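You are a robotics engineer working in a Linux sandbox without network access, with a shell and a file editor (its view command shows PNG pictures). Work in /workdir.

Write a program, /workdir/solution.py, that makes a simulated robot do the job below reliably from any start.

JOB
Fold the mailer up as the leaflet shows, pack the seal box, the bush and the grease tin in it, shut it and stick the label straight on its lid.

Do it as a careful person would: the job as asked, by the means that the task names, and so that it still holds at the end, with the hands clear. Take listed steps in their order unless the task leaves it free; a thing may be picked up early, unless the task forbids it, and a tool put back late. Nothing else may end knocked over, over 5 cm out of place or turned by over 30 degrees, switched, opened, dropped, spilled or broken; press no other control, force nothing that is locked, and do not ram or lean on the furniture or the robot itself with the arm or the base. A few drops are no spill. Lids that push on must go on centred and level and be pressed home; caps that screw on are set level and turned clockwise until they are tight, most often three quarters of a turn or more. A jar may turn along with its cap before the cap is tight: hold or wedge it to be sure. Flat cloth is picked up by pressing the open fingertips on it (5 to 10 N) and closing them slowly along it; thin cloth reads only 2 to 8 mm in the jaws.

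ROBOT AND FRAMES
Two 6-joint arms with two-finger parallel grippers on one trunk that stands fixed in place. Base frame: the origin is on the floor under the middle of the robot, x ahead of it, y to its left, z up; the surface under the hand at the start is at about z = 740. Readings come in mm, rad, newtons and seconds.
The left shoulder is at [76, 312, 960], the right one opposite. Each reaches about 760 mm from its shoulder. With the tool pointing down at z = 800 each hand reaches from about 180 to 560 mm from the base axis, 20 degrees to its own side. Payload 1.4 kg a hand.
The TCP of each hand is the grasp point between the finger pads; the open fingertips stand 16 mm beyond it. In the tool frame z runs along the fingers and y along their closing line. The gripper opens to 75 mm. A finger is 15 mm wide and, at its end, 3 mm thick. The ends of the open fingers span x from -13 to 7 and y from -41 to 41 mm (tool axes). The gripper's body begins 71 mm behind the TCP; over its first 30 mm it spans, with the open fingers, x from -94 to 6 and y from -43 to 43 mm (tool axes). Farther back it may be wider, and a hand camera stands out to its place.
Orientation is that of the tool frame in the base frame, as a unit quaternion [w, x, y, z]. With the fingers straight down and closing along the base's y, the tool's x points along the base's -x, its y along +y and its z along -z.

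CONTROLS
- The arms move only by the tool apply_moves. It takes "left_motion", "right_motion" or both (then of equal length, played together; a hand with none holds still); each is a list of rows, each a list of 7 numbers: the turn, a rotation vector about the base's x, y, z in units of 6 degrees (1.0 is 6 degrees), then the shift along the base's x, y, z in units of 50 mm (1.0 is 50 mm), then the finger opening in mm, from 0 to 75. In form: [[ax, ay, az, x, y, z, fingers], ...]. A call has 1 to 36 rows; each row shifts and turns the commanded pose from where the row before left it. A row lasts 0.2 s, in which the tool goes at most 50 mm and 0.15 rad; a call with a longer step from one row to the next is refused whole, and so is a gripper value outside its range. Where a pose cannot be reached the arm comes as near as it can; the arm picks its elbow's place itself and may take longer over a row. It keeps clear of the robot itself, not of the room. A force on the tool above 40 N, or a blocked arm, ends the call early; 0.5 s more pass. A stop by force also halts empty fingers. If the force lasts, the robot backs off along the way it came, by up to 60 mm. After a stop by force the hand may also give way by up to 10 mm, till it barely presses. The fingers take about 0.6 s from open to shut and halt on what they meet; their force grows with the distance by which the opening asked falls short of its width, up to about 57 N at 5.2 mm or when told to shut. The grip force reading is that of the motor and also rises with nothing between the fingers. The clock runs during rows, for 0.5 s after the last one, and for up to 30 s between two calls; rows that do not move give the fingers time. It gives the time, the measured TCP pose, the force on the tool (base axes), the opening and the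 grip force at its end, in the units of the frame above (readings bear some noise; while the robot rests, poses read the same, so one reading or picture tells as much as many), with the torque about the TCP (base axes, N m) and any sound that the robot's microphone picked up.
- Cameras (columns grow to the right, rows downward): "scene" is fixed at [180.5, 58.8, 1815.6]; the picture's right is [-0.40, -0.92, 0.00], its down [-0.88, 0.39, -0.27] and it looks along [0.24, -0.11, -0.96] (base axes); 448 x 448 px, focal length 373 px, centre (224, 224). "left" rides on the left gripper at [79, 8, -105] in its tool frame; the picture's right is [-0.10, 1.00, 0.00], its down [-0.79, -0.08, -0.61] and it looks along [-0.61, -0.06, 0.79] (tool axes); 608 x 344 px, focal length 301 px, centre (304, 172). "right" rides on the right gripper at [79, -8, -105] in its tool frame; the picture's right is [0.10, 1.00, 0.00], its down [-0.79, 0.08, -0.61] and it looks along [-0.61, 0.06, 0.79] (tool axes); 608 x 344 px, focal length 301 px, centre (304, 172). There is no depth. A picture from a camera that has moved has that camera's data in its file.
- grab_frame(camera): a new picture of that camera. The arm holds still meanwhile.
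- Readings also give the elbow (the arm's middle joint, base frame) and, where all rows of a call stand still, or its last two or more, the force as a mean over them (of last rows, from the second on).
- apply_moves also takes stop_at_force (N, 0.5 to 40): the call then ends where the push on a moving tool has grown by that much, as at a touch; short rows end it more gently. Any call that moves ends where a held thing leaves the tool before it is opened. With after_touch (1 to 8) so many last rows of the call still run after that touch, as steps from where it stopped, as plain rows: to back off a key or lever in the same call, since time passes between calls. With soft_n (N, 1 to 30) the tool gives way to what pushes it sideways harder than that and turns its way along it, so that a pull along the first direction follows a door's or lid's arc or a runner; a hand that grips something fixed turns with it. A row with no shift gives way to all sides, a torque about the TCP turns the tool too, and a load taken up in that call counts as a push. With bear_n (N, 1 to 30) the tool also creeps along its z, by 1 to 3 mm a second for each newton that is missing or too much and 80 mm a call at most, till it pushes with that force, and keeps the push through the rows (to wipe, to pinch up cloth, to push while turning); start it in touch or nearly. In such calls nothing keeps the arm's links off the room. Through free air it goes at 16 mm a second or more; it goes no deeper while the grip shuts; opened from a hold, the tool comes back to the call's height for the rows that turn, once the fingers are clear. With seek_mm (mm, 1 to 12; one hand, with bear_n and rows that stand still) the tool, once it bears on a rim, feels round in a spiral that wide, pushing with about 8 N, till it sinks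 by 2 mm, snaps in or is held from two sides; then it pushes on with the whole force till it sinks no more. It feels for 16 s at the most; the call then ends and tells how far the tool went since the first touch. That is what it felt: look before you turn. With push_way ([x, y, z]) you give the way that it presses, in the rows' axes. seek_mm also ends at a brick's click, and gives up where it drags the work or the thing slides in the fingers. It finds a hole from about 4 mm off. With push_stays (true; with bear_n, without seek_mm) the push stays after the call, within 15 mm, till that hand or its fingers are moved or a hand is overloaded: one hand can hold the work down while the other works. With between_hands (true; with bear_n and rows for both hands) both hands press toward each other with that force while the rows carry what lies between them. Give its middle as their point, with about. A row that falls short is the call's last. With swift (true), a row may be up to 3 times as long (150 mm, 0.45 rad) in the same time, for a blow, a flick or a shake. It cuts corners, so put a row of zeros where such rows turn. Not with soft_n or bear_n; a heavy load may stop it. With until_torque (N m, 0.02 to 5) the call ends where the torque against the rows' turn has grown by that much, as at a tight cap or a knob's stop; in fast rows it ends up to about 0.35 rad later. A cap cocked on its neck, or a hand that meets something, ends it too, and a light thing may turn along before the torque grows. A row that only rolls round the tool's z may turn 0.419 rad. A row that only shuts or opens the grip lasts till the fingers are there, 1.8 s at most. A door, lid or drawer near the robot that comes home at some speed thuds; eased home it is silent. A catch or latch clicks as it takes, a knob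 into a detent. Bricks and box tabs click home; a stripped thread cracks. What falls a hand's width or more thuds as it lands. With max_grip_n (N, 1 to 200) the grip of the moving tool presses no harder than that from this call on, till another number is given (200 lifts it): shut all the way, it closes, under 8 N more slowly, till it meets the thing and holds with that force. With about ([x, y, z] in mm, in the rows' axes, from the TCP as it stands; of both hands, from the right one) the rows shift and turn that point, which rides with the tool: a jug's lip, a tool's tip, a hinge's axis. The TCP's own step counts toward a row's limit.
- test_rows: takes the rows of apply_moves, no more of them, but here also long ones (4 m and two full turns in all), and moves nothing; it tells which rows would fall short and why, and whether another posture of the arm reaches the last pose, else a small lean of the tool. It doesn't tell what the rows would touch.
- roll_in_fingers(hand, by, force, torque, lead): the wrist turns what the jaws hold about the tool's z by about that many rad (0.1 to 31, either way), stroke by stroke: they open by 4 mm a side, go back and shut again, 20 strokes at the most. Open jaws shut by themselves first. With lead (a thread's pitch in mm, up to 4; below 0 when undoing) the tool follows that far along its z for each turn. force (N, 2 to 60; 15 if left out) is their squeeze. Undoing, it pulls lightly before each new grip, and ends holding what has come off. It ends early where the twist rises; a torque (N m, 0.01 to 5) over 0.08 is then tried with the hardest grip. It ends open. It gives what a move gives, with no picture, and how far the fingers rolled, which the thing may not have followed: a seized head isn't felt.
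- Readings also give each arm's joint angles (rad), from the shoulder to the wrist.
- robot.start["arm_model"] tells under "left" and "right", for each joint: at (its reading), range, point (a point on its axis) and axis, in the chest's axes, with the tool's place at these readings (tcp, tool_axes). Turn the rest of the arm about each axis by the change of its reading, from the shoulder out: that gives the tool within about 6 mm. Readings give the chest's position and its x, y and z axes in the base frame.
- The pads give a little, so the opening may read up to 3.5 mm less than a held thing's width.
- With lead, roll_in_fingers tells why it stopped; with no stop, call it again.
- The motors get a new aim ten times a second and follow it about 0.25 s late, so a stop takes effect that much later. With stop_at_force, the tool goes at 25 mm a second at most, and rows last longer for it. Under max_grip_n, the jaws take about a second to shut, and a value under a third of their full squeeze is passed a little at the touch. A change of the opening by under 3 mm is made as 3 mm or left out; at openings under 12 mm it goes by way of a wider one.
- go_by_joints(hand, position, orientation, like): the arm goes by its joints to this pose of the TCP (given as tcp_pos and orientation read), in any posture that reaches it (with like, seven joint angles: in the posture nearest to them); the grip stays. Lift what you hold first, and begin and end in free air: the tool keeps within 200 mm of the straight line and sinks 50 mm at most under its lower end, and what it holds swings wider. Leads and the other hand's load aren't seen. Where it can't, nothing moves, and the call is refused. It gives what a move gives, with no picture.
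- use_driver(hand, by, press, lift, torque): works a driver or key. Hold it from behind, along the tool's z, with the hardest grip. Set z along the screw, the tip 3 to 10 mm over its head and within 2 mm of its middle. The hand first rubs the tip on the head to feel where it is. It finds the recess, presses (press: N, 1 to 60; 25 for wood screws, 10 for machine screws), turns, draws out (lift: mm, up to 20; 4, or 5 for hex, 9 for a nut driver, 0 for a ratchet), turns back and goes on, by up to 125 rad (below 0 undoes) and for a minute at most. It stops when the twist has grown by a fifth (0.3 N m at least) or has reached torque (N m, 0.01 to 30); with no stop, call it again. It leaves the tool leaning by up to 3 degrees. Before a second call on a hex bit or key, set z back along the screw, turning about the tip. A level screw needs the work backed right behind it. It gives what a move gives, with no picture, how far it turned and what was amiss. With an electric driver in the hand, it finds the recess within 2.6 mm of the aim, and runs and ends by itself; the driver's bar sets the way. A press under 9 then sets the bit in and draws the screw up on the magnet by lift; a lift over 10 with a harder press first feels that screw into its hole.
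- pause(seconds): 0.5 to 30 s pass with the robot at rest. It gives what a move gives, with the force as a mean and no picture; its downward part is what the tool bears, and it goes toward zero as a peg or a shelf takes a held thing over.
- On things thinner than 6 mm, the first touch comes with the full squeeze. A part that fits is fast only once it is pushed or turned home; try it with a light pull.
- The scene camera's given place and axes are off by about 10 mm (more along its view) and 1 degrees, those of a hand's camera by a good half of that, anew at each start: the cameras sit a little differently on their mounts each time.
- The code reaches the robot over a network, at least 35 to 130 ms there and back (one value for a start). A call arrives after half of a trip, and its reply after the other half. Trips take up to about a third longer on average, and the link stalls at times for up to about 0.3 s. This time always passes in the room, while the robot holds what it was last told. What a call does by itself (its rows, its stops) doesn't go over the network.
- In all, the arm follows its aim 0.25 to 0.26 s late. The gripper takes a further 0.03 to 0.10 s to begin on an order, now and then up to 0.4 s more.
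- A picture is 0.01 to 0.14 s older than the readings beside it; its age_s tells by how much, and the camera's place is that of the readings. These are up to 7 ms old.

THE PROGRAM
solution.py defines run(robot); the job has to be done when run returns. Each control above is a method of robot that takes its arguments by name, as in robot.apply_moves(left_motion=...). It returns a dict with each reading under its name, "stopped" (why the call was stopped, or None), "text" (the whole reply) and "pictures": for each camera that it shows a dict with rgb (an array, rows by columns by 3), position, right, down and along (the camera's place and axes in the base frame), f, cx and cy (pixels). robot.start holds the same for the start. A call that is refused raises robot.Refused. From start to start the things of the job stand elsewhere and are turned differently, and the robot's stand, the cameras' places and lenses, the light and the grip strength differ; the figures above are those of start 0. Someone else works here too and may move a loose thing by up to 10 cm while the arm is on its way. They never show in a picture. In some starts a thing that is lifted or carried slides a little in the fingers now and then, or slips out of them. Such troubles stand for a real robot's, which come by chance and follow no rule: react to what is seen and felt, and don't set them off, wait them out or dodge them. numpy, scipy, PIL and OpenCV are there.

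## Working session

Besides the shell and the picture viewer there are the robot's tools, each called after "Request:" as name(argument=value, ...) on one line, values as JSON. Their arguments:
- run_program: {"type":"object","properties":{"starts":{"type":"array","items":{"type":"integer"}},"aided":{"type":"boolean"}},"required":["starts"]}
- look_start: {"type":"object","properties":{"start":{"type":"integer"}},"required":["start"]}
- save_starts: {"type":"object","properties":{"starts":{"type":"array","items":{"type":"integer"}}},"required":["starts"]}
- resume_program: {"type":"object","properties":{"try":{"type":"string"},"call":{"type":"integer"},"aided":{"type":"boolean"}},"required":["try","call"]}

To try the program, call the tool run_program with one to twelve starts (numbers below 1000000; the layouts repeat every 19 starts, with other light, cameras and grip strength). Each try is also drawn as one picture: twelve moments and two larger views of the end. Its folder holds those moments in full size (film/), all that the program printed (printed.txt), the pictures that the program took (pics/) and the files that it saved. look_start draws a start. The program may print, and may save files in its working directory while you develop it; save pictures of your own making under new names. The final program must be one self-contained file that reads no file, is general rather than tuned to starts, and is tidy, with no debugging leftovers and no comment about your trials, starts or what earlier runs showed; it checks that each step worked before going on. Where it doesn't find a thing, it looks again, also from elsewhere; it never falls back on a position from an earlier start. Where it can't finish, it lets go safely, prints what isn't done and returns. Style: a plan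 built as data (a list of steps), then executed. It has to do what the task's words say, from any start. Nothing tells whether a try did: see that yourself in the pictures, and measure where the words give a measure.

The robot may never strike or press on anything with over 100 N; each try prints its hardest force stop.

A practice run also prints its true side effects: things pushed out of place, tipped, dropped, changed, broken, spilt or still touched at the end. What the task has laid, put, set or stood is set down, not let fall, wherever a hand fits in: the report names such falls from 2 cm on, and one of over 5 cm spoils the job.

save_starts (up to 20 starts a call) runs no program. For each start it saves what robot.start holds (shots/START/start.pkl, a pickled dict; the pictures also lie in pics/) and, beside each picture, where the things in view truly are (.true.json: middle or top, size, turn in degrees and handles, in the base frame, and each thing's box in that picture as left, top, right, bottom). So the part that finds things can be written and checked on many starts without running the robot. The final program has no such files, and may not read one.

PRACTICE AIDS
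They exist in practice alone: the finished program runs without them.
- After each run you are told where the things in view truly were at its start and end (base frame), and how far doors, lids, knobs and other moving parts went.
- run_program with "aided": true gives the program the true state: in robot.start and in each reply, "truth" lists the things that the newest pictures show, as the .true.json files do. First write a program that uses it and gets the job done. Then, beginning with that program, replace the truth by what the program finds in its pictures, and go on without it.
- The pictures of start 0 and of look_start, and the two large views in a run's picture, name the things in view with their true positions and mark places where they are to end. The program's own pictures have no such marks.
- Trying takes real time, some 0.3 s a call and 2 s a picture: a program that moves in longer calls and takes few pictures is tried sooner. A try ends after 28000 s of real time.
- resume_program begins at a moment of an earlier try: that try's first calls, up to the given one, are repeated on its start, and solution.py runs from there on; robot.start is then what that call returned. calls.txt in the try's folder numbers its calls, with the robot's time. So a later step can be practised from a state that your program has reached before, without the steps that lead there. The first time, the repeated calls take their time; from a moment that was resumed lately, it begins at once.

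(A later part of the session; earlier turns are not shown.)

View /workdir/tmp/a.png

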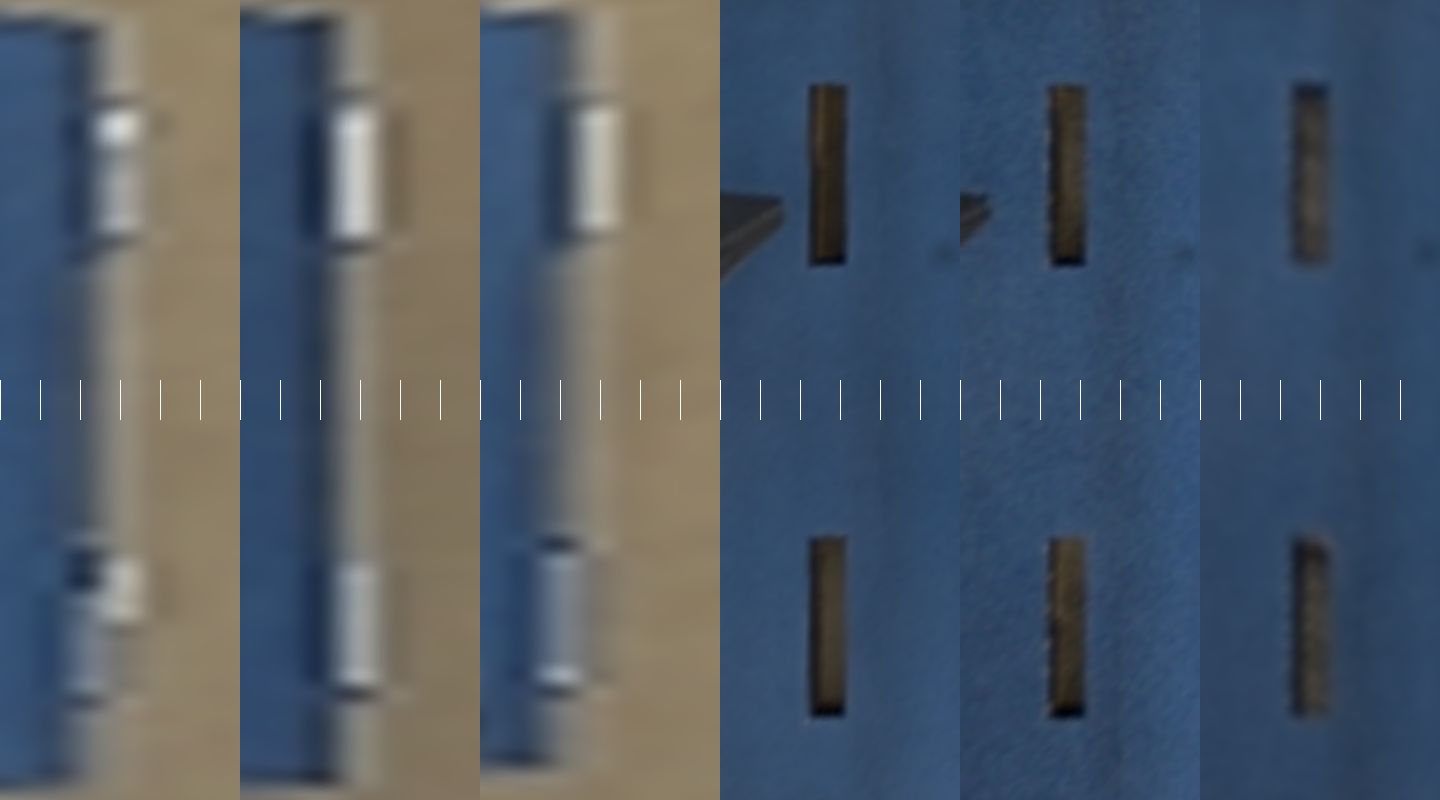

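```bash
cd /workdir; wc -l dev/src/*.py; cat dev/mk.sh; cat dev/src/4_fold.py
```

```text
   336 dev/src/1_arm.py
   440 dev/src/2_see.py
   176 dev/src/2_things.py
   384 dev/src/3_cell.py
   345 dev/src/4_fold.py
   165 dev/src/5_lid.py
   174 dev/src/6_pack.py
   171 dev/src/7_label.py
   235 dev/src/8_place.py
   142 dev/src/9_plan.py
  2568 total
#!/bin/bash
cd /workdir; cat dev/src/*.py ${1:+dev/harness.py} "$@" > solution.py; python3 -m py_compile solution.py
# ---------------------------------------------------------------- moves on the card

def landing(way, height=45):
    """Waypoints that come down on `way` from above and then exert its force."""
    return [raised(way, height), raised(way, 10), raised(way, 0, 6), way._replace(pace=6)]


def hold(cell, side, u, v, head=0, lean=30, grip=60, force=15):
    """Holds the card down on the table with two fingertips."""
    point = (u, v, CARD + 7 * abs(sind(lean)))
    cell.move({side: landing(cell.side(side).way(point, attitude(head, lean), grip, force=-UP * force), 60)})


def let_go(cell, *sides, height=60):
    cell.move({side: [raised(cell.arms[side].goal, 0), raised(cell.arms[side].goal, height)] for side in sides})


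# Where an edge of the blank is pinched, the hand's heading there, and which finger is the outer one.
FRONT_EDGE, BACK_EDGE = ((50, -112.5), 3, 1), ((96, 110.3), -6, -1)


def bend_up(cell, side, edge, head, finger, tilt):
    """One finger pins the card behind a crease while the other, pressed on its edge, lifts that."""
    head += finger * (0, 3, -3)[len(cell.failures) % 3]
    arm, frame, axes = cell.arms[side], cell.side(side), attitude(head, 3, 2.5 * finger)
    out, pinch = axes[:, 1] * finger, abs(edge[1]) - 61
    middle = vec(*edge, 2.4) + out * (3.5 - 37.5)
    cell.move({side: [raised(frame.way(middle, axes, 75), 60), raised(frame.way(middle, axes, 75), 24, 20)]}, still=1)
    frame = cell.aim(side)
    press = frame.way(middle, axes, 75, force=-25 * UP)
    press = press._replace(load=np.r_[press.load[:3], np.cross(frame.turn @ -out * 0.018, press.load[:3])])
    cell.move({side: landing(press)[1:]}, still=1, grip_force=15)
    cell.move({side: [press._replace(grip=pinch)]})
    pin = middle + UP - out * 35
    ways = [frame.way(pin, attitude(head, 3, -angle * finger), arm.width, -finger, -25 * UP, 9 if angle else 0.8)
            for angle in np.linspace(0, tilt, 5)]
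    cell.move({side: [way._replace(grip=pinch) for way in ways]}, still=5)
    loose = ways[-1]._replace(grip=75, load=0.55 * ways[-1].load)
    clear = frame.way(pin + 14 * UP, attitude(head, 3, -0.8 * tilt * finger), 75, -finger, pace=15)
    cell.move({side: [loose] * 2 + [raised(loose, 0, 9), clear, raised(clear, 60)]}, grip_force=200)


def radial(angle):
    """The way out along the back wall at this angle, and the way in which it folds further."""
    return vec(0, cosd(angle), sind(angle)), vec(0, -sind(angle), cosd(angle))


def lift_back_wall(cell, side, peak=108):
    """Raises the back wall and lid by a finger's pad, slid under a wing like a spatula."""
    frame, start = cell.side(side), cell.mailer.folds["back wall"]

    def spatula(angle, depth=28, drop=0, push=0):
        axes = rx(np.interp(angle, (45, 108), (0, 45))) @ attitude(-90, 12, -58)
        out, on = radial(angle)
        point = vec(129, 54, 1.5) + 112 * out - drop * on + depth * axes[:, 2]
        return frame.way(point, axes, 75, -1, on * push, 12)

    hold(cell, -side, 64, -22, lean=35, grip=40, force=18)
    entry = spatula(start, -25, 12)
    cell.move({side: [raised(entry, 50), entry, spatula(start, 25, 8)]})
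    cell.move({side: [spatula(angle, min(56, 28 + 1.5 * (angle - start)), push=min(1.5, (angle - start) / 15))
                      for angle in np.linspace(start, peak, 12)]})
    cell.move({side: [spatula(angle, 56) for angle in np.linspace(peak, 45, 8)] + [spatula(45, -30, 12)]})
    cell.move({side: [frame.shifted(cell.arms[side].goal, 30, -60, 30)]})
    let_go(cell, -side)


def blend(angle, table):
    """The tool's attitude at this angle, from rows of angle, head, lean and tilt."""
    angles, *columns = zip(*table)
    return attitude(*(np.interp(angle, angles, column) for column in columns))


def behind(point, inward, axes, gap=0):
    """Where the shut fingers' end is when it stands `gap` off the card's outer face at `point`."""
    return point - inward * (gap + CARD / 2 + np.abs(inward @ axes[:, :2]) @ (7, 3))


def sweep(cell, side, pusher, start, end, push, most, step=14):
    """Pushes a flap round, raising or easing the push by what the soft arm is behind or ahead."""
    angle, last, stalls = start, start, 0
    while stalls < 3:
        goal = min(end, max(last, angle + step))
        cell.move({side: [pusher(a, push=push) for a in np.linspace(last, goal, 3)[1:]]})
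        way = pusher(goal, push=1)
        lag = (way.tip - cell.arms[side].pose()[0]) @ unit(way.load[:3]) + 0.4 * push
        angle = goal - lag / ((way.tip - pusher(goal - 1).tip) @ unit(way.load[:3]))
        if goal == end and lag < 2:
            break
        stalls += (goal < last + 2) * (1.5 if push == most else 0.5)
        last, push = goal, np.clip(push + 0.17 * lag, 0.3, most)
    return angle


def dwell(cell, side, seconds):
    cell.move({side: [cell.arms[side].goal]}, still=int(5 * seconds))


def ease_back(pusher, reached, rest, gap):
    """Waypoints that follow a flap back to where it rests, and leave it."""
    return [pusher(angle) for angle in np.linspace(reached - 6, min(rest, reached - 6), 6)] + [pusher(min(rest, reached - 6), gap)]


def crease_back_wall(cell, side, peak=142):
    """Pushes the leaning back wall and lid over forward, so that they stand upright when let go."""
    frame, start = cell.side(side), cell.mailer.folds["back wall"]

    def pusher(angle, gap=0, push=0):
        axes = attitude(-90, np.interp(angle, (45, 85), (14, 0)), -50)
        out, on = radial(angle)
        if angle < 90:
            point = vec(129, 61 + 17 * cosd(angle), 1.5) + 135 * out + 84 * axes[:, 2]
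        else:
            point = vec(65, 61, 1.5) + 81 * out - 2 * on
        return frame.way(point - gap * on, axes, 0, force=on * push, pace=14)

    hold(cell, -side, 178, 0, grip=75, force=20)
    entry = pusher(start, 14)
    outside = frame.shifted(entry, 95, -10, 10)
    cell.move({side: [frame.shifted(outside, 25, -110, 80), raised(outside, 20), outside, entry]})
    cell.move({side: [pusher(angle, push=(angle - 40) / 40) for angle in np.linspace(start, 110, 9)]})
    reached = sweep(cell, side, pusher, 110, peak, 2.5, 5)
    dwell(cell, side, 14)
    ways = ease_back(pusher, reached, 70, 14)
    cell.move({side: ways + [frame.shifted(ways[-1], 110, 0, 30)]})
    let_go(cell, -side)


def crease_front_wall(cell, side, peak=128, tilt=27):
    """Scoops up the front wall's raised edge with a pad and pushes the wall over, so that it stands when let go."""
    frame, start = cell.side(side), cell.mailer.folds["front wall"]
    bite = np.clip((58.5 * sind(start) - 4) / cosd(tilt), 3, 12)

    def pusher(angle, gap=0, push=0):
        axes = attitude(0, np.interp(angle, (40, 110), (26, 40)), tilt)
        edge, inward = frame.spot("front wall", 40, -112.5, {"front wall": angle})
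        edge, out = edge - inward * CARD / 2, vec(0, -cosd(angle), sind(angle))
        slant, depth = max(0, 90 - tilt - angle), np.interp(angle, (15, 35, 63, 100), (bite, bite - 2, bite + 2, 14))
        point = edge + depth * rx(tilt) @ -UP + gap * axes[:, 1] if slant else edge - depth * out - gap * inward
        return frame.way(point * (1, 1, 0) + UP * max(point[2], 4), axes, 30, 1,
                         push * (inward - out * 0.6 * np.tan(np.radians(slant))), 12)

    hold(cell, -side, 28, 25, -8, 40, 36, 19)
    cell.move({side: [raised(pusher(start, 12), 70), raised(pusher(start, 12), 18, 20)]}, still=1)
    frame = cell.aim(side)
    cell.move({side: [pusher(start, 12)._replace(pace=6), pusher(start)._replace(pace=6), pusher(start, push=3.5)]})
    reached = sweep(cell, side, pusher, start, peak, 3.5, 7)
    dwell(cell, side, 14)
    ways = ease_back(pusher, reached, 72, 10)
    cell.move({side: ways + [raised(ways[-1], 60)]})
    let_go(cell, -side)


EAR_SWEEPS = {"back": (1, [(0, -78, 5, -50), (50, -105, 12, -50), (100, -118, 28, -50), (125, -120, 30, -40), (170, -108, 30, -22)]),
              "front": (-1, [(50, 30, 40, 30), (85, 15, 46, 8), (170, 15, 46, 0)])}


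def crease_ear(cell, side, end, peak=170):
    """Pushes an ear round until it nearly lies against its wall, so that it stays square when let go."""
    frame, (sign, attitudes) = cell.side(side), EAR_SWEEPS[end]
    ear, wall = end + " ear", end + " wall"
    start = frame.folds[ear]

    def pusher(angle, gap=0, push=0):
        axes = blend(angle, attitudes)
        standing = np.interp(angle, (start, start + 25, 100, 170), (frame.folds[wall], 83, 83, 62))
        point, inward = frame.spot(ear, 123, 77 * sign, {ear: angle, wall: standing})
        return frame.way(behind(point, inward, axes, gap), axes, 0, force=inward * push, pace=14)

    hold(cell, -side, 30, 0, 0, 38, 44, 20)
    entry = pusher(start, 12)
    outside = frame.shifted(entry, 32, 0, 5)
    cell.move({side: [frame.shifted(outside, 25, -15 - 15 * sign, 70), outside, entry]})
    reached = sweep(cell, side, pusher, start, peak, 1.2, 4, 22)
    dwell(cell, side, 3)
    ways = ease_back(pusher, reached, 90, 10)
    cell.move({side: ways + [frame.shifted(ways[-1], 25, -10 - 10 * sign, 60)]})
    let_go(cell, -side)


def wall_grasp(frame, wall, grip=0, tilt=0, back=0, push=0, lean=33):
    """The pose that holds the front wall at this angle, with the mailer tipped back by `tilt`."""
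    hinge, axes = vec(0, 54, 0), rx(90 - wall - tilt) @ attitude(0, lean)
    point = hinge + rx(-tilt) @ (frame.spot("front wall", 40, -88, {"front wall": wall})[0] - hinge)
    return frame.way(point - back * axes[:, 2], axes, grip, force=-UP * push, pace=40 if back else 12)


def take_front_wall(cell, side):
    frame = cell.side(side)
    wall = frame.folds["front wall"]
    cell.move({side: [wall_grasp(frame, wall, 46, back=60), wall_grasp(frame, wall, 46)]})
    cell.move({side: [wall_grasp(frame, wall)]}, still=5, grip_force=15)


def hold_front_wall(cell, side):
    take_front_wall(cell, side)
    cell.move({side: [wall_grasp(cell.side(side), 87, push=14)]})


def free_front_wall(cell, side):
    """Stops pressing before it lets go, or the wound-up arm would dive."""
    frame = cell.side(side)
    cell.move({side: [wall_grasp(frame, 87)]})
    cell.move({side: [wall_grasp(frame, 87, 46)] * 4 + [wall_grasp(frame, 87, 46, back=70)]}, grip_force=200)


def press_ears(cell, side, force=18):
    """Stands the front and back walls upright: the fingers' sloping edges press on two ears and draw them in.

    Both cameras then watch the walls while the hand rolls toward the one that lags. They must stay a little
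    short of square, or the side wall's top comes to rest on them.
    """
    arm, frame, walls = cell.arms[side], cell.side(side), ["front wall", "back wall"]

    def presser(angles, push=0):
        starts = [frame.folds[wall] for wall in walls]
        first, now = (np.array([frame.spot(wall.replace("wall", "ear"), 126, 100.8 * sign, {wall: angle})[0]
                                for wall, sign, angle in zip(walls, (-1, 1), pair)]) for pair in (starts, angles))
        grip = now[1, 1] - now[0, 1] - max(4, first[1, 1] - first[0, 1] - 75)
        roll = np.degrees(np.arctan2(now[1, 2] - now[0, 2], now[1, 1] - now[0, 1] + 6))
        return frame.way(now.mean(0) + (-13, 0, 5), rx(roll) @ attitude(180, -46), max(grip, 13), force=-UP * push, pace=6)

    above = presser([frame.folds[wall] for wall in walls])
    cell.travel({side: raised(above, 70)})
    cell.move({side: [raised(above, 25, 20)]}, free=True, still=1)
    frame = cell.aim(side, walls)
    start, told = vec(*(frame.folds[wall] for wall in walls)), vec(84.5, 84.5)
    cell.move({side: [raised(presser(start), 8, 6)]}, free=True)
    cell.move({side: [presser(start)] + [presser(angles, force) for angles in np.linspace(start, told, 8)]})
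    if arm.shortfall()[2] > 18:
        raise Trouble("the fingers have missed the ears")
    folds = {name: angle for name, angle in cell.mailer.folds.items() if name.endswith(("ear", "lid"))} | dict(zip(walls, told))
    for _ in range(5):
        folds = {name: angle for name, angle in cell.watch(folds).folds.items() if name in folds}
        seen = vec(*(folds[wall] for wall in walls))
        if 85 < seen.min() and seen.max() < 88.5:
            break
        told += np.clip(87 - seen, -5, 6)
        cell.move({side: [presser(told, force)]}, still=1)


ROLL_ATTITUDES = [(20, -90, 10, -55), (90, -90, 20, -42), (135, -90, 28, -25), (180, -90, 28, -8), (240, -90, 28, 0)]
UNLATCHED = {"outer wall": 52, "wall top": 42, "inner wall": 62}


def side_pusher(frame):
    """The angle of a side wall's far end, and the poses in which a finger leads it up and over the ears."""
    outer = frame.folds["outer wall"]
    start = outer + frame.folds["wall top"] + frame.folds["inner wall"]

    def pusher(angle, gap=0, push=0):
        axes = blend(angle, ROLL_ATTITUDES)
        up = np.interp(angle, (start, max(start + 93 - outer, 125)), (outer, 92))
        folds = {"outer wall": up, "wall top": (angle - up) / 2, "inner wall": (angle - up) / 2}
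        point, inward = frame.spot("inner wall", np.interp(angle, (50, 100), (212.4, 195)), -6, folds)
        point = (point - inward * (CARD / 2 + gap) + axes[:, 2] * np.interp(angle, (45, 100), (14, 0))
                 - axes[:, 1] * np.interp(angle, (45, 135, 200), (5, 3, 0)))
        point[2] = max(point[2] + np.interp(angle, (135, 180), (0, 3)), 3)
        return frame.way(point, axes, np.interp(angle, (110, 175, 200, 235, 270), (0, 70, 70, 33, 10)), 1, inward * push, 14)

    return max(start, 8), pusher


def clear_wing(cell, side):
    """Pushes a lid wing back, out of the way of the side wall."""
    frame = cell.side(side)
    edge = frame.spot("lid wing", 129, 178, {"back wall": 90})[0]
    near, far = (frame.way((118, v, 116), attitude(-90, 25, -50), 0, pace=15) for v in (edge[1] - 32, 72))
    cell.move({side: [frame.shifted(near, 30, -10, 25, pace=40), near, far, far, frame.shifted(near, 60, 0, 15)]})


def raise_side(cell, side, peak=125):
    """Half raises a side wall: one hand tips the mailer back so that a finger of the other gets under it."""
    frame, holder = cell.side(side), cell.side(-side)
    start, pusher = side_pusher(frame)
    entry, wall = pusher(start), frame.folds["front wall"]
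    outside = frame.shifted(entry, 32, 0, 0)
    cell.clicked = False
    take_front_wall(cell, -side)
    if cell.mailer.walled:
        cell.move({-side: [wall_grasp(holder, wall, push=8)]})
        clear_wing(cell, side)
    cell.move({side: [raised(outside, 70), raised(outside, 15)]})
    cell.move({-side: [wall_grasp(holder, wall, tilt=tilt) for tilt in (8, 16)]})
    cell.move({side: [frame.pushing(way, 0, 0, -1.5) for way in (outside, frame.shifted(entry, -7, 0, 0))]})
    cell.move({-side: [wall_grasp(holder, wall, tilt=8), raised(wall_grasp(holder, wall), -5, 8), wall_grasp(holder, 87, push=14)]})
    reached = sweep(cell, side, pusher, start, peak, 1, 4, 20)
    dwell(cell, side, 3)
    ways = ease_back(pusher, reached, 55, 15)
    cell.move({side: ways + [raised(ways[-1], 50)]})
    free_front_wall(cell, -side)


def astride(frame, height, grip, push=0, pace=8):
    return frame.way((87 - max(0, grip / 2 - 5), -6, height), attitude(-90, 28), grip, force=-UP * push, pace=pace)


def roll_side(cell, side):
    """Rolls a side wall, half raised or sprung back from an earlier try, over the ears, and latches it."""
    frame, first = cell.side(side), -side not in cell.mailer.walled
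    start, pusher = side_pusher(frame)
    (press_ears if first else hold_front_wall)(cell, -side)
    if first and side not in cell.mailer.walled:
        clear_wing(cell, side)
    if side in cell.mailer.walled:
        over = frame.shifted(astride(frame, 40, 44), 12, 0, 0, pace=12)
        cell.move({side: [raised(over, 60), over]})
    elif frame.folds["wall top"] + frame.folds["inner wall"] > 85:
        ways = [frame.way((91, -6, height), attitude(-90, 28, tilt), grip, -1, (-2.5, 0, -push), 9)
                for height, tilt, grip, push in ((44, -32, 66, 0), (38, 0, 45, 2), (27, 0, 30, 2))]
        cell.move({side: [frame.shifted(ways[0], 48, 0, 50), frame.shifted(ways[0], 48, 0, 0), *ways]})
    else:
        outside = frame.shifted(pusher(start, 14), 26, 0, 0)
        cell.move({side: [raised(outside, 45), outside, pusher(start, 14)]})
        sweep(cell, side, pusher, start, 215, 1, 4, 20)
        cell.move({side: [pusher(225, push=2), pusher(238, push=1.5)]})
    latch_side(cell, side, frame)
    (let_go if first else free_front_wall)(cell, -side)
    let_go(cell, side, height=75)


def latch_side(cell, side, frame):
    """Squeezes the inner wall's tabs across the floor, then strokes them down into their slots till they click.

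    The first stroke is light, for a firm grip sets the tabs on the slots' far rims; stiff tabs get tighter ones.
    """
    arm, way = cell.arms[side], partial(astride, frame)
    cell.move({side: [way(14, 28, 5), way(14, 28)]})
    if norm(arm.shortfall()[:2]) > 28:
        raise Trouble("the hand is caught on the side wall")
    cell.move({side: [way(14, 0)]}, still=5, grip_force=45)
    if arm.width < 5:
        raise Trouble("the side wall has slipped off the finger")
    cell.mailer = cell.mailer.changed(folds={f"{NAME[side]} {name}": angle for name, angle in UNLATCHED.items()})
    if cell.clamps(side, 32):
        raise Trouble("the inner wall has not gone over the ears")
    for grip, push in (9.3, 8), (9, 10), (8.4, 18), (9.6, 8), (8, 20), (9.2, 10), (8.5, 18), (7.7, 20):
        if cell.clicked:
            break
        cell.move({side: [way(14, 18)] * 3 + [way(34, 18)]}, grip_force=200)
        cell.move({side: [way(34, grip)] * 5 + [way(16, grip, push, 4)] * 2 + [way(14, grip)]})
    if cell.clicked:
        cell.mailer = cell.mailer.changed(folds=rolled_in(side))
    wide = frame.way((98, -6, 30), attitude(-90, 28), 75, pace=5)
    cell.move({side: [way(14, 22) if cell.clicked else wide]}, still=2, grip_force=200)
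```

```bash
cd /workdir; cat dev/src/3_cell.py
```

```text
# ---------------------------------------------------------------- the robot and what it knows

class Side:
    """Turns poses given for the mailer's right side into waypoints for its right or left side."""

    def __init__(self, mailer, sign):
        self.origin, self.sign = mailer.origin, sign
        self.turn = mailer.axes * (sign, 1, 1)
        self.folds = {name.replace(NAME[sign] + " ", ""): angle for name, angle in mailer.folds.items()}

    def spot(self, panel, u, v, folds=()):
        """Where a point of the blank is with these creases changed, and the way that its inner face looks."""
        folds = {**self.folds, **dict(folds)}
        axes, shifts = Mailer((0, 0, 0), {name: folds.get(name.replace("right ", ""), 0) for name in PANELS}).frames()
        number = list(PANELS).index(panel if panel in PANELS else "right " + panel)
        return axes[number] @ vec(u, v, 0) + shifts[number] - UP * TABLE, axes[number][:, 2]

    def way(self, point, axes, grip, finger=0, force=(0, 0, 0), pace=40):
        """Puts the end of a pad (finger +1 or -1, by the tool's y) or the middle (0) at `point`, pushing there."""
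        offset = self.turn @ axes[:, 1] * finger * grip / 2
        force = self.turn @ vec(*force)
        return Way(self.origin + self.turn @ vec(*point) - offset, self.turn @ axes * (1, self.sign, 1),
                   grip, np.r_[force, np.cross(offset / 1000, force)], pace)

    def pushing(self, way, *force):
        return way._replace(load=np.r_[self.turn @ vec(*force), 0, 0, 0], pace=6)

    def shifted(self, way, *shift, pace=30):
        return way._replace(tip=way.tip + self.turn @ vec(*shift), load=np.zeros(6), pace=pace)


def raised(way, height, pace=40):
    return way._replace(tip=way.tip + UP * height, load=np.zeros(6), pace=pace)


def parked(side):
    return Way(vec(290, -380 * side, 930), attitude(180), 0)


class Cell:
    """The robot, its arms, and the latest knowledge of the mailer and the table."""

    def __init__(self, robot):
        self.robot = robot
        self.arms = {side: Arm(side, robot.start) for side in NAME}
        self.gains = {camera: white_balance(picture["rgb"]) for camera, picture in robot.start["pictures"].items()}
        self.mailer = Mailer((340, 0, -90))
        self.table = self.label = self.held_part = self.held_label = None
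        self.parts, self.needs, self.keep_clear = {}, {}, np.zeros((0, 3))
        self.clicked, self.views, self.failures = False, [], []

    def side(self, sign):
        return Side(self.mailer, sign)

    def room(self, side, *ways):
        """How freely a hand takes all these poses, within its arm's reach and off what stands on the table."""
        return min(min(self.arms[side].room(way), self.table.gap(hand_points(way)) - 4) for way in ways)

    def move(self, paths, by_joints=False, free=False, still=0, grip_force=None):
        """Takes the hands along their waypoints together; `free` says that they end touching nothing."""
        samples = {side: self.arms[side].sample(ways, by_joints) for side, ways in paths.items()}
        count = max(map(len, samples.values())) + still
        for side, path in samples.items():
            if min(joint_margin(joints) for joints, _, _ in path) < 0:
                raise Trouble(f"the {NAME[side]} hand cannot reach there")
            path += path[-1:] * (count - len(path))
        options = {"max_grip_n": grip_force} if grip_force else {}
        done = 0
        while done < count:
            done += self.play({side: path[done:done + 36] for side, path in samples.items()}, options)
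        for side, ways in paths.items():
            self.arms[side].goal = ways[-1]
            if free:
                self.arms[side].trim()

    def travel(self, goals, still=0):
        """Takes the hands to poses in free air, over or round what is in their way; in turn if they would meet."""
        routes = {side: route(self, side, goals) if self.table else [goals[side]] for side in goals}
        if len(goals) > 1:
            right, left = ([Way(*arm.pose(joints), grip) for joints, grip, _ in arm.sample(routes[side], True)]
                           for side, arm in self.arms.items())
            gaps = [self.arms_gap({RIGHT: a, LEFT: b}) for a, b in zip(right, left)]
            if min(gaps) < min(25, gaps[0], gaps[-1]):
                for side in LEFT, RIGHT:
                    self.travel({side: goals[side]}, still)
                return
        self.move(routes, True, True, still)

    def arms_gap(self, ways):
        """How far the arms are apart, up to 50 mm, with the hands at these poses or else where they are."""
        right, left = (ways.get(side, self.arms[side].goal) for side in (RIGHT, LEFT))
        points = self.arms[LEFT].body(left)
        return min(hand_gap(right, points), self.arms[RIGHT].link_gap(right, points))

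    def play(self, paths, options):
        """Plays samples and tells how many were done.

        Card that slips from between the fingers only delays them, and a hand that presses too hard presses anew with less.
        """
        fault = self.send({NAME[side] + "_motion": [self.arms[side].row(*row) for row in path]
                           for side, path in paths.items()}, options)
        if not fault:
            return 36
        stop = re.search(r"row (\d+) \((\w+) hand\).*(left the tool|passed its limit)", fault)
        if not stop:
            for side in NAME if "blocked" in fault else paths:
                self.arms[side].restart()
            raise Trouble(fault)
        self.press_anew({side: path[:int(stop[1])][-1] for side, path in paths.items()}, "limit" in fault and stop[2], fault)
        return int(stop[1])

    def press_anew(self, samples, overloaded, fault):
        """After a stop has made both hands go slack: winds them up again, one that was overloaded less."""
        goals = {side: arm.goal for side, arm in self.arms.items()}
        samples = {side: samples.get(side, (arm.aim, arm.goal.grip, arm.load)) for side, arm in self.arms.items()}
        self.take(self.robot.pause(seconds=0.8))
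        for side, arm in self.arms.items():
            arm.restart()
            if arm.name == overloaded:
                arm.most_force = 0.8 * min(arm.most_force, norm(samples[side][2][:3]))
        if min(arm.most_force for arm in self.arms.values()) < 7:
            raise Trouble(fault)
        self.play({side: [(joints, grip, load * share) for share in np.linspace(0, 1, 8)]
                   for side, (joints, grip, load) in samples.items()}, {})
        for side, arm in self.arms.items():
            arm.goal = goals[side]

    def send(self, motions, options):
        """Gives the robot these rows. Returns what went wrong, if anything did."""
        try:
            reply = self.robot.apply_moves(**motions, **options)
            fault = reply["stopped"] or ("out of reach" in reply["text"] and "an arm fell short")
        except self.robot.Refused as refusal:
            reply, fault = self.robot.pause(seconds=0.5), str(refusal)
        self.take(reply)
        return fault

    def take(self, reply):
        self.clicked |= "click" in reply["text"]
        for arm in self.arms.values():
            arm.read(reply)

    def hands(self):
        return [part @ axes.T + tip for arm in self.arms.values()
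                for tip, axes in [arm.pose()] for part in hand_parts(arm.width)]

    def picture(self, camera):
        picture = self.robot.grab_frame(camera=camera)["pictures"][camera]
        return {**picture, "rgb": (picture["rgb"] * self.gains[camera]).round().clip(0, 255).astype(np.uint8)}

    def view(self, side):
        arm = self.arms[side]
        picture = self.picture(arm.name)
        place, axes = arm.camera(arm.joints, arm.gravity(arm.joints), arm.errors)
        view = View(picture, place, axes, [part for part in self.hands() if norm(part.mean(0) - place) > 40] + [TRUNK])
        view.side, view.joints, view.torques = side, arm.joints, arm.gravity(arm.joints)
        return view

    def scene_view(self):
        picture = self.picture("scene")
        axes = np.c_[picture["right"], picture["down"], picture["along"]]
        return View(picture, vec(*picture["position"]), axes, self.hands() + [TRUNK])

    def home(self):
        """Takes the hands to where their cameras overlook the mailer from its front corners."""
        frame = Mailer(self.mailer.place.clip((340, -120, -105), (460, 120, -75)))
        self.travel({side: Side(frame, side).way((150, -85, 215), attitude(-35, 20), 75 * (not self.holds(side)))
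                     for side in NAME})
        for arm in self.arms.values():
            arm.most_force = 30

    def abreast(self, side):
        """The pose from which a hand's camera overlooks the mailer from its side."""
        ways = [self.side(side).way((165, v, 180), attitude(head, 28), 75 * (not self.holds(side)))
                for v in (0, -25, 30, -50, 60, -85, 90) for head in (-10, 15, -30)]
        return max(ways, key=lambda way: min(self.arms[side].room(way), 15))

    def holds(self, side):
        return bool(self.held_label and side == RIGHT or self.held_part and side == self.held_part[0])

    def look(self, creases=(), shift=0):
        """Finds the mailer anew. It may have been shifted by this much and its creases turned to these angles, or not."""
        before, self.mailer = self.mailer, self.mailer.changed(shift)
        self.home()
        views = [self.view(side) for side in NAME]
        self.travel({side: self.abreast(side) for side in NAME})
        views += [self.view(side) for side in NAME]
        old = before.folds
        ranges = {name: (min(old[name], angle) - 15, max(old[name] + 6, angle + 15)) for name, angle in dict(creases).items()}
        guesses = [before.changed(shift, creases), before]
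        guesses += [guess.changed(folds={"floor": guess.folds["back wall"]})
                    for guess in guesses if 3 < guess.folds["back wall"] < 25]
        mailer, share = track(guesses, views, ranges)
        if share < 0.83:
            wide = views + [self.scene_view()]
            ranges = {name: (min(angle - 6, -15), 115) for name, angle in mailer.folds.items() if name in ranges or angle > 3}
            mailer, share = track(guesses + [search_place(guess, wide, (120, 120, 30)) for guess in guesses], views, ranges)
        if share < 0.4:
            raise Trouble("the mailer is not to be made out")
        self.mailer, self.views = mailer.changed(folds={"floor": 0}), views

    def look_closely(self, side, creases=(), covers=()):
        """A view from where this hand is, and the mailer as it shows there beside these covering bodies."""
        view, fits = self.view(side), []
        for reaches in (8, 4, 3), (24, 12, 6, 3):
            trial = copy(view)
            trial.hidden = view.hidden | view.covered(covers)
            mailer = refine(self.mailer, [trial], creases, reaches)
            fits.append((*support(mailer, [trial]), trial.place, trial.axes, mailer))
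        found, sought, view.place, view.axes, mailer = max(fits, key=lambda fit: fit[0])
        if found < 0.5 * sought - 15:
            raise Trouble("the mailer is not where it was")
        return view, mailer

    def watch(self, folds, ranges=None):
        """The mailer as both cameras show it from where they are, with these creases near the guess or within ranges."""
        guess, views = self.mailer.changed(folds=folds), [self.view(side) for side in NAME]
        return track([guess], views, ranges)[0] if ranges else refine(guess, views, list(folds), (12, 6, 3))

    def aim(self, side, creases=()):
        """Looks from close by. Returns the mailer's side, shifted by what this hand is off by here."""
        view, seen = self.look_closely(side, creases)
        tip = self.arms[side].pose()[0]
        true_tip = view.place + view.axes @ view.read[1].T @ (tip - view.read[0])
        self.mailer = Mailer(self.mailer.place, seen.folds)
        frame = Side(seen, side)
        frame.origin = frame.origin + tip - true_tip
        return frame

    def grips(self, side, name):
        """Whether this part is in the fingers."""
        if abs(self.arms[side].width - PARTS[name].width) > 10:
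            self.held_part = None
        return bool(self.held_part)

    def clamps(self, side, excess):
        """Whether something keeps the fingers this much wider than they were told to be."""
        return bool(self.arms[side].width > self.arms[side].goal.grip + excess)

    def park(self, *sides):
        self.travel({side: parked(side) for side in sides})


def route(cell, side, goals):
    """The waypoints by which an arm gets to its goal soonest while it keeps off everything."""
    arm, start, end = cell.arms[side], cell.arms[side].goal, goals[side]
    points = np.r_[obstacles(cell), cell.arms[-side].body(goals.get(-side, cell.arms[-side].goal))]
    frame = cell.side(side)
    held, narrowest = (70 if cell.held_label else 30, arm.width) if cell.holds(side) else (0, 0)

    def clearances(joints, grip):
        """The gaps of the hand, of what it holds and of the arm to the loose things, the fixed ones and the robot."""
        way, links = Way(*arm.pose(joints), max(grip, narrowest)), arm.links(joints)
        cloud, (tcp, axes) = hand_points(way), arm.chain(joints)[:2]
        return np.r_[hand_gap(way, points), cell.table.gap(cloud), cloud[:, 2].min() - TABLE,
                     vec(norm(way.tip - points).min(), cell.table.gap(way.tip[None]), way.tip[2] - TABLE) - held,
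                     vec(norm(links[:, None] - points).min(), cell.table.gap(links)) - LINK_RADIUS + 8,
                     4 * trunk_gap(hand_points(Way(tcp + axes @ TIP, axes, 75))), 2 * (trunk_gap(links) - LINK_OFF_TRUNK)]

    def risk(a, b):
        """What a leg lacks in clearance. Near the start and the goal, the gaps may be as small as they are there."""
        count = 2 + int(np.abs(joints[a] - joints[b]) @ (20, 20, 20, 12, 10, 6) * 0.7)
        gaps = vec(*(clearances(joints[a] + (joints[b] - joints[a]) * k, stops[a].grip + (stops[b].grip - stops[a].grip) * k)
                     for k in np.linspace(0, 1, count + 1)))
        growth = 3 * np.arange(count + 1)[:, None]
        wanted = np.minimum(gaps[0] + growth if a == 0 else 24, gaps[-1] + growth[::-1] if b == 1 else 24)
        return ((wanted.clip(max=24) - 2 - gaps).clip(0).max(1) ** 2).sum() / 40

    detours = [frame.way(point, attitude(head, 25), 0) for point, head in (((215, -35, 135), -90), ((190, -90, 240), -35))]
    for way in start, end:
        detours += [raised(way, 60), raised(way, 150), withdrawn(way, 70), frame.shifted(way, 80, -20, 30), frame.shifted(way, 0, -60, 30)]
    stops = [start, end] + [way._replace(grip=min(start.grip, end.grip), pace=end.pace) for way in detours if arm.room(way) > 4]
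    joints = np.array([arm.aim] + [arm.joints_for(way.tip, way.axes) for way in stops[1:]])
    costs, judged = norm(joints[:, None] - joints) + 0.1, set()
    while True:
        before, legs = shortest_path(costs, indices=0, return_predecessors=True)[1], [(1, 1)]
        while legs[0][0]:
            legs.insert(0, (before[legs[0][0]], legs[0][0]))
        unjudged = set(legs[:-1]) - judged
        if not unjudged:
            return [stops[b] for _, b in legs[:-1]]
        for leg in unjudged:
            costs[leg] += risk(*leg)
        judged |= unjudged


# ---------------------------------------------------------------- calibration

def calibration_poses(arm, mailer, count, variant):
    """Poses, as unlike each other as can be, from which the hand's camera sees the blank."""
    random, poses = np.random.default_rng(variant), []
    for _ in range(4000):
        axes = attitude(random.uniform(30, 330), random.uniform(-30, 25), random.uniform(-35, 35))
        sight = axes @ vec(-0.4, 0, 0.92)
        target = mailer.origin + mailer.axes @ vec(random.uniform(-50, 50), random.uniform(0, 80), 0)
        way = Way(target - sight * random.uniform(240, 380) + axes @ (TIP - arm.camera_place), axes, 75)
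        points = hand_points(way)
        if (sight[2] < -0.75 and points[:, 2].min() > TABLE + 105 and 215 < points[:, 0].min()
                and points[:, 0].max() < 560 and joint_margin(arm.joints_for(way.tip, axes)) > 0.15):
            poses.append(way)
        if len(poses) == 120:
            break
    if len(poses) < count:
        raise Trouble("the blank is not seen within reach")
    postures = np.array([arm.joints_for(way.tip, way.axes) for way in poses]) * (1, 1, 1, 1.5, 1.5, 0.7)
    picks = [np.argmin(norm(postures - postures.mean(0)))]
    while len(picks) < count:
        picks.append(np.argmax(norm(postures[:, None] - postures[picks]).min(1)))
    return [poses[k] for k in picks[:1] + sorted(picks[1:], key=lambda k: postures[k, 5])]


def fit_errors(cell, sights, fingers):
    """Fits both arms' errors and the blank's place to the camera poses and fingertips seen so far."""
    arms, start = list(cell.arms.values()), cell.mailer

    def misfit(x):
        mailer, parts = start.changed(x[36:]), [x[36:] / (50, 50, 20)]
        for arm, errors in zip(arms, x[:36].reshape(2, 18)):
            parts.append((errors - ERROR_MEAN) / ERROR_SPREAD)
            for view, place, axes, weight in (sight for sight in sights if sight[0].side == arm.side):
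                camera = arm.camera(view.joints, view.torques, errors)
                parts.append(weight @ np.r_[mailer.axes.T @ (camera[0] - mailer.origin) - place,
                                            turn_of(mailer.axes.T @ camera[1] @ axes.T) * 3.5])
            if arm.side in fingers:
                points, found, across = fingers[arm.side]
                parts.append(((sights[0][0].project(points, *arm.mount(errors)) - found) * across).sum(1))
        return np.concatenate(parts)

    x = least_squares(misfit, np.r_[arms[0].errors, arms[1].errors, 0, 0, 0], loss="soft_l1", f_scale=2,
                      x_scale=np.r_[ERROR_SPREAD, ERROR_SPREAD, 3, 3, 1], max_nfev=8).x
    cell.mailer = start.changed(x[36:])
    for arm, errors in zip(arms, x[:36].reshape(2, 18)):
        arm.errors = errors
        arm.goal = Way(*arm.pose(arm.aim), arm.goal.grip)
    return np.sqrt(np.mean(misfit(x) ** 2))


def calibrate(cell, variant):
    """Learns each arm's errors from pictures of the flat blank and of the fingertips. Returns the pictures."""
    cell.park(RIGHT, LEFT)
    views = [cell.scene_view()] + survey(cell, (0, 20, -20)[variant])
    cell.mailer = search_place(Mailer((340, 0, -90)), views, (180, 260, 54))
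    sights, fingers = [], {}
    for side, arm in cell.arms.items():
        own = []
        for way in calibration_poses(arm, cell.mailer, 8, variant):
            cell.move({side: [way]}, True, True, still=1)
            view = cell.view(side)
            own.append(view)
            weight = locate_camera(cell.mailer, view)
            if weight is not None:
                back = cell.mailer.axes.T
                sights.append((view, back @ (view.place - cell.mailer.origin), back @ view.axes,
                               weight @ np.kron(np.eye(2), back.T)))
                fit_errors(cell, sights, fingers)
        if sum(view.side == side for view, *_ in sights) < 5:
            raise Trouble(f"the {arm.name} camera does not see the blank's outline")
        fingers[side] = locate_fingers(arm, own)
        misfit = fit_errors(cell, sights, fingers)
        cell.park(side)
        views += own
    if misfit > 2.5:
        raise Trouble("the pictures of the blank do not agree")
    for view in views[1:]:
        arm = cell.arms[view.side]
        view.place, view.axes = arm.camera(view.joints, view.torques, arm.errors)
    return views[1:]


def lookouts(side, turn=0):
    return [Way(vec(x, -y * side, z), attitude(180 + turn * side, lean), 0)
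            for x, y, z, lean in ((250, 480, 920, -12), (250, 300, 900, -18), (330, 150, 930, 0), (400, 380, 940, 0))]


def survey(cell, turn):
    """Pictures of the table to either side, near and far."""
    views = []
    for right, left in zip(lookouts(RIGHT, turn), lookouts(LEFT, turn)):
        cell.move({RIGHT: [right], LEFT: [left]}, True, True, still=1)
        views += [cell.view(side) for side in NAME]
    cell.park(RIGHT, LEFT)
    return views
```

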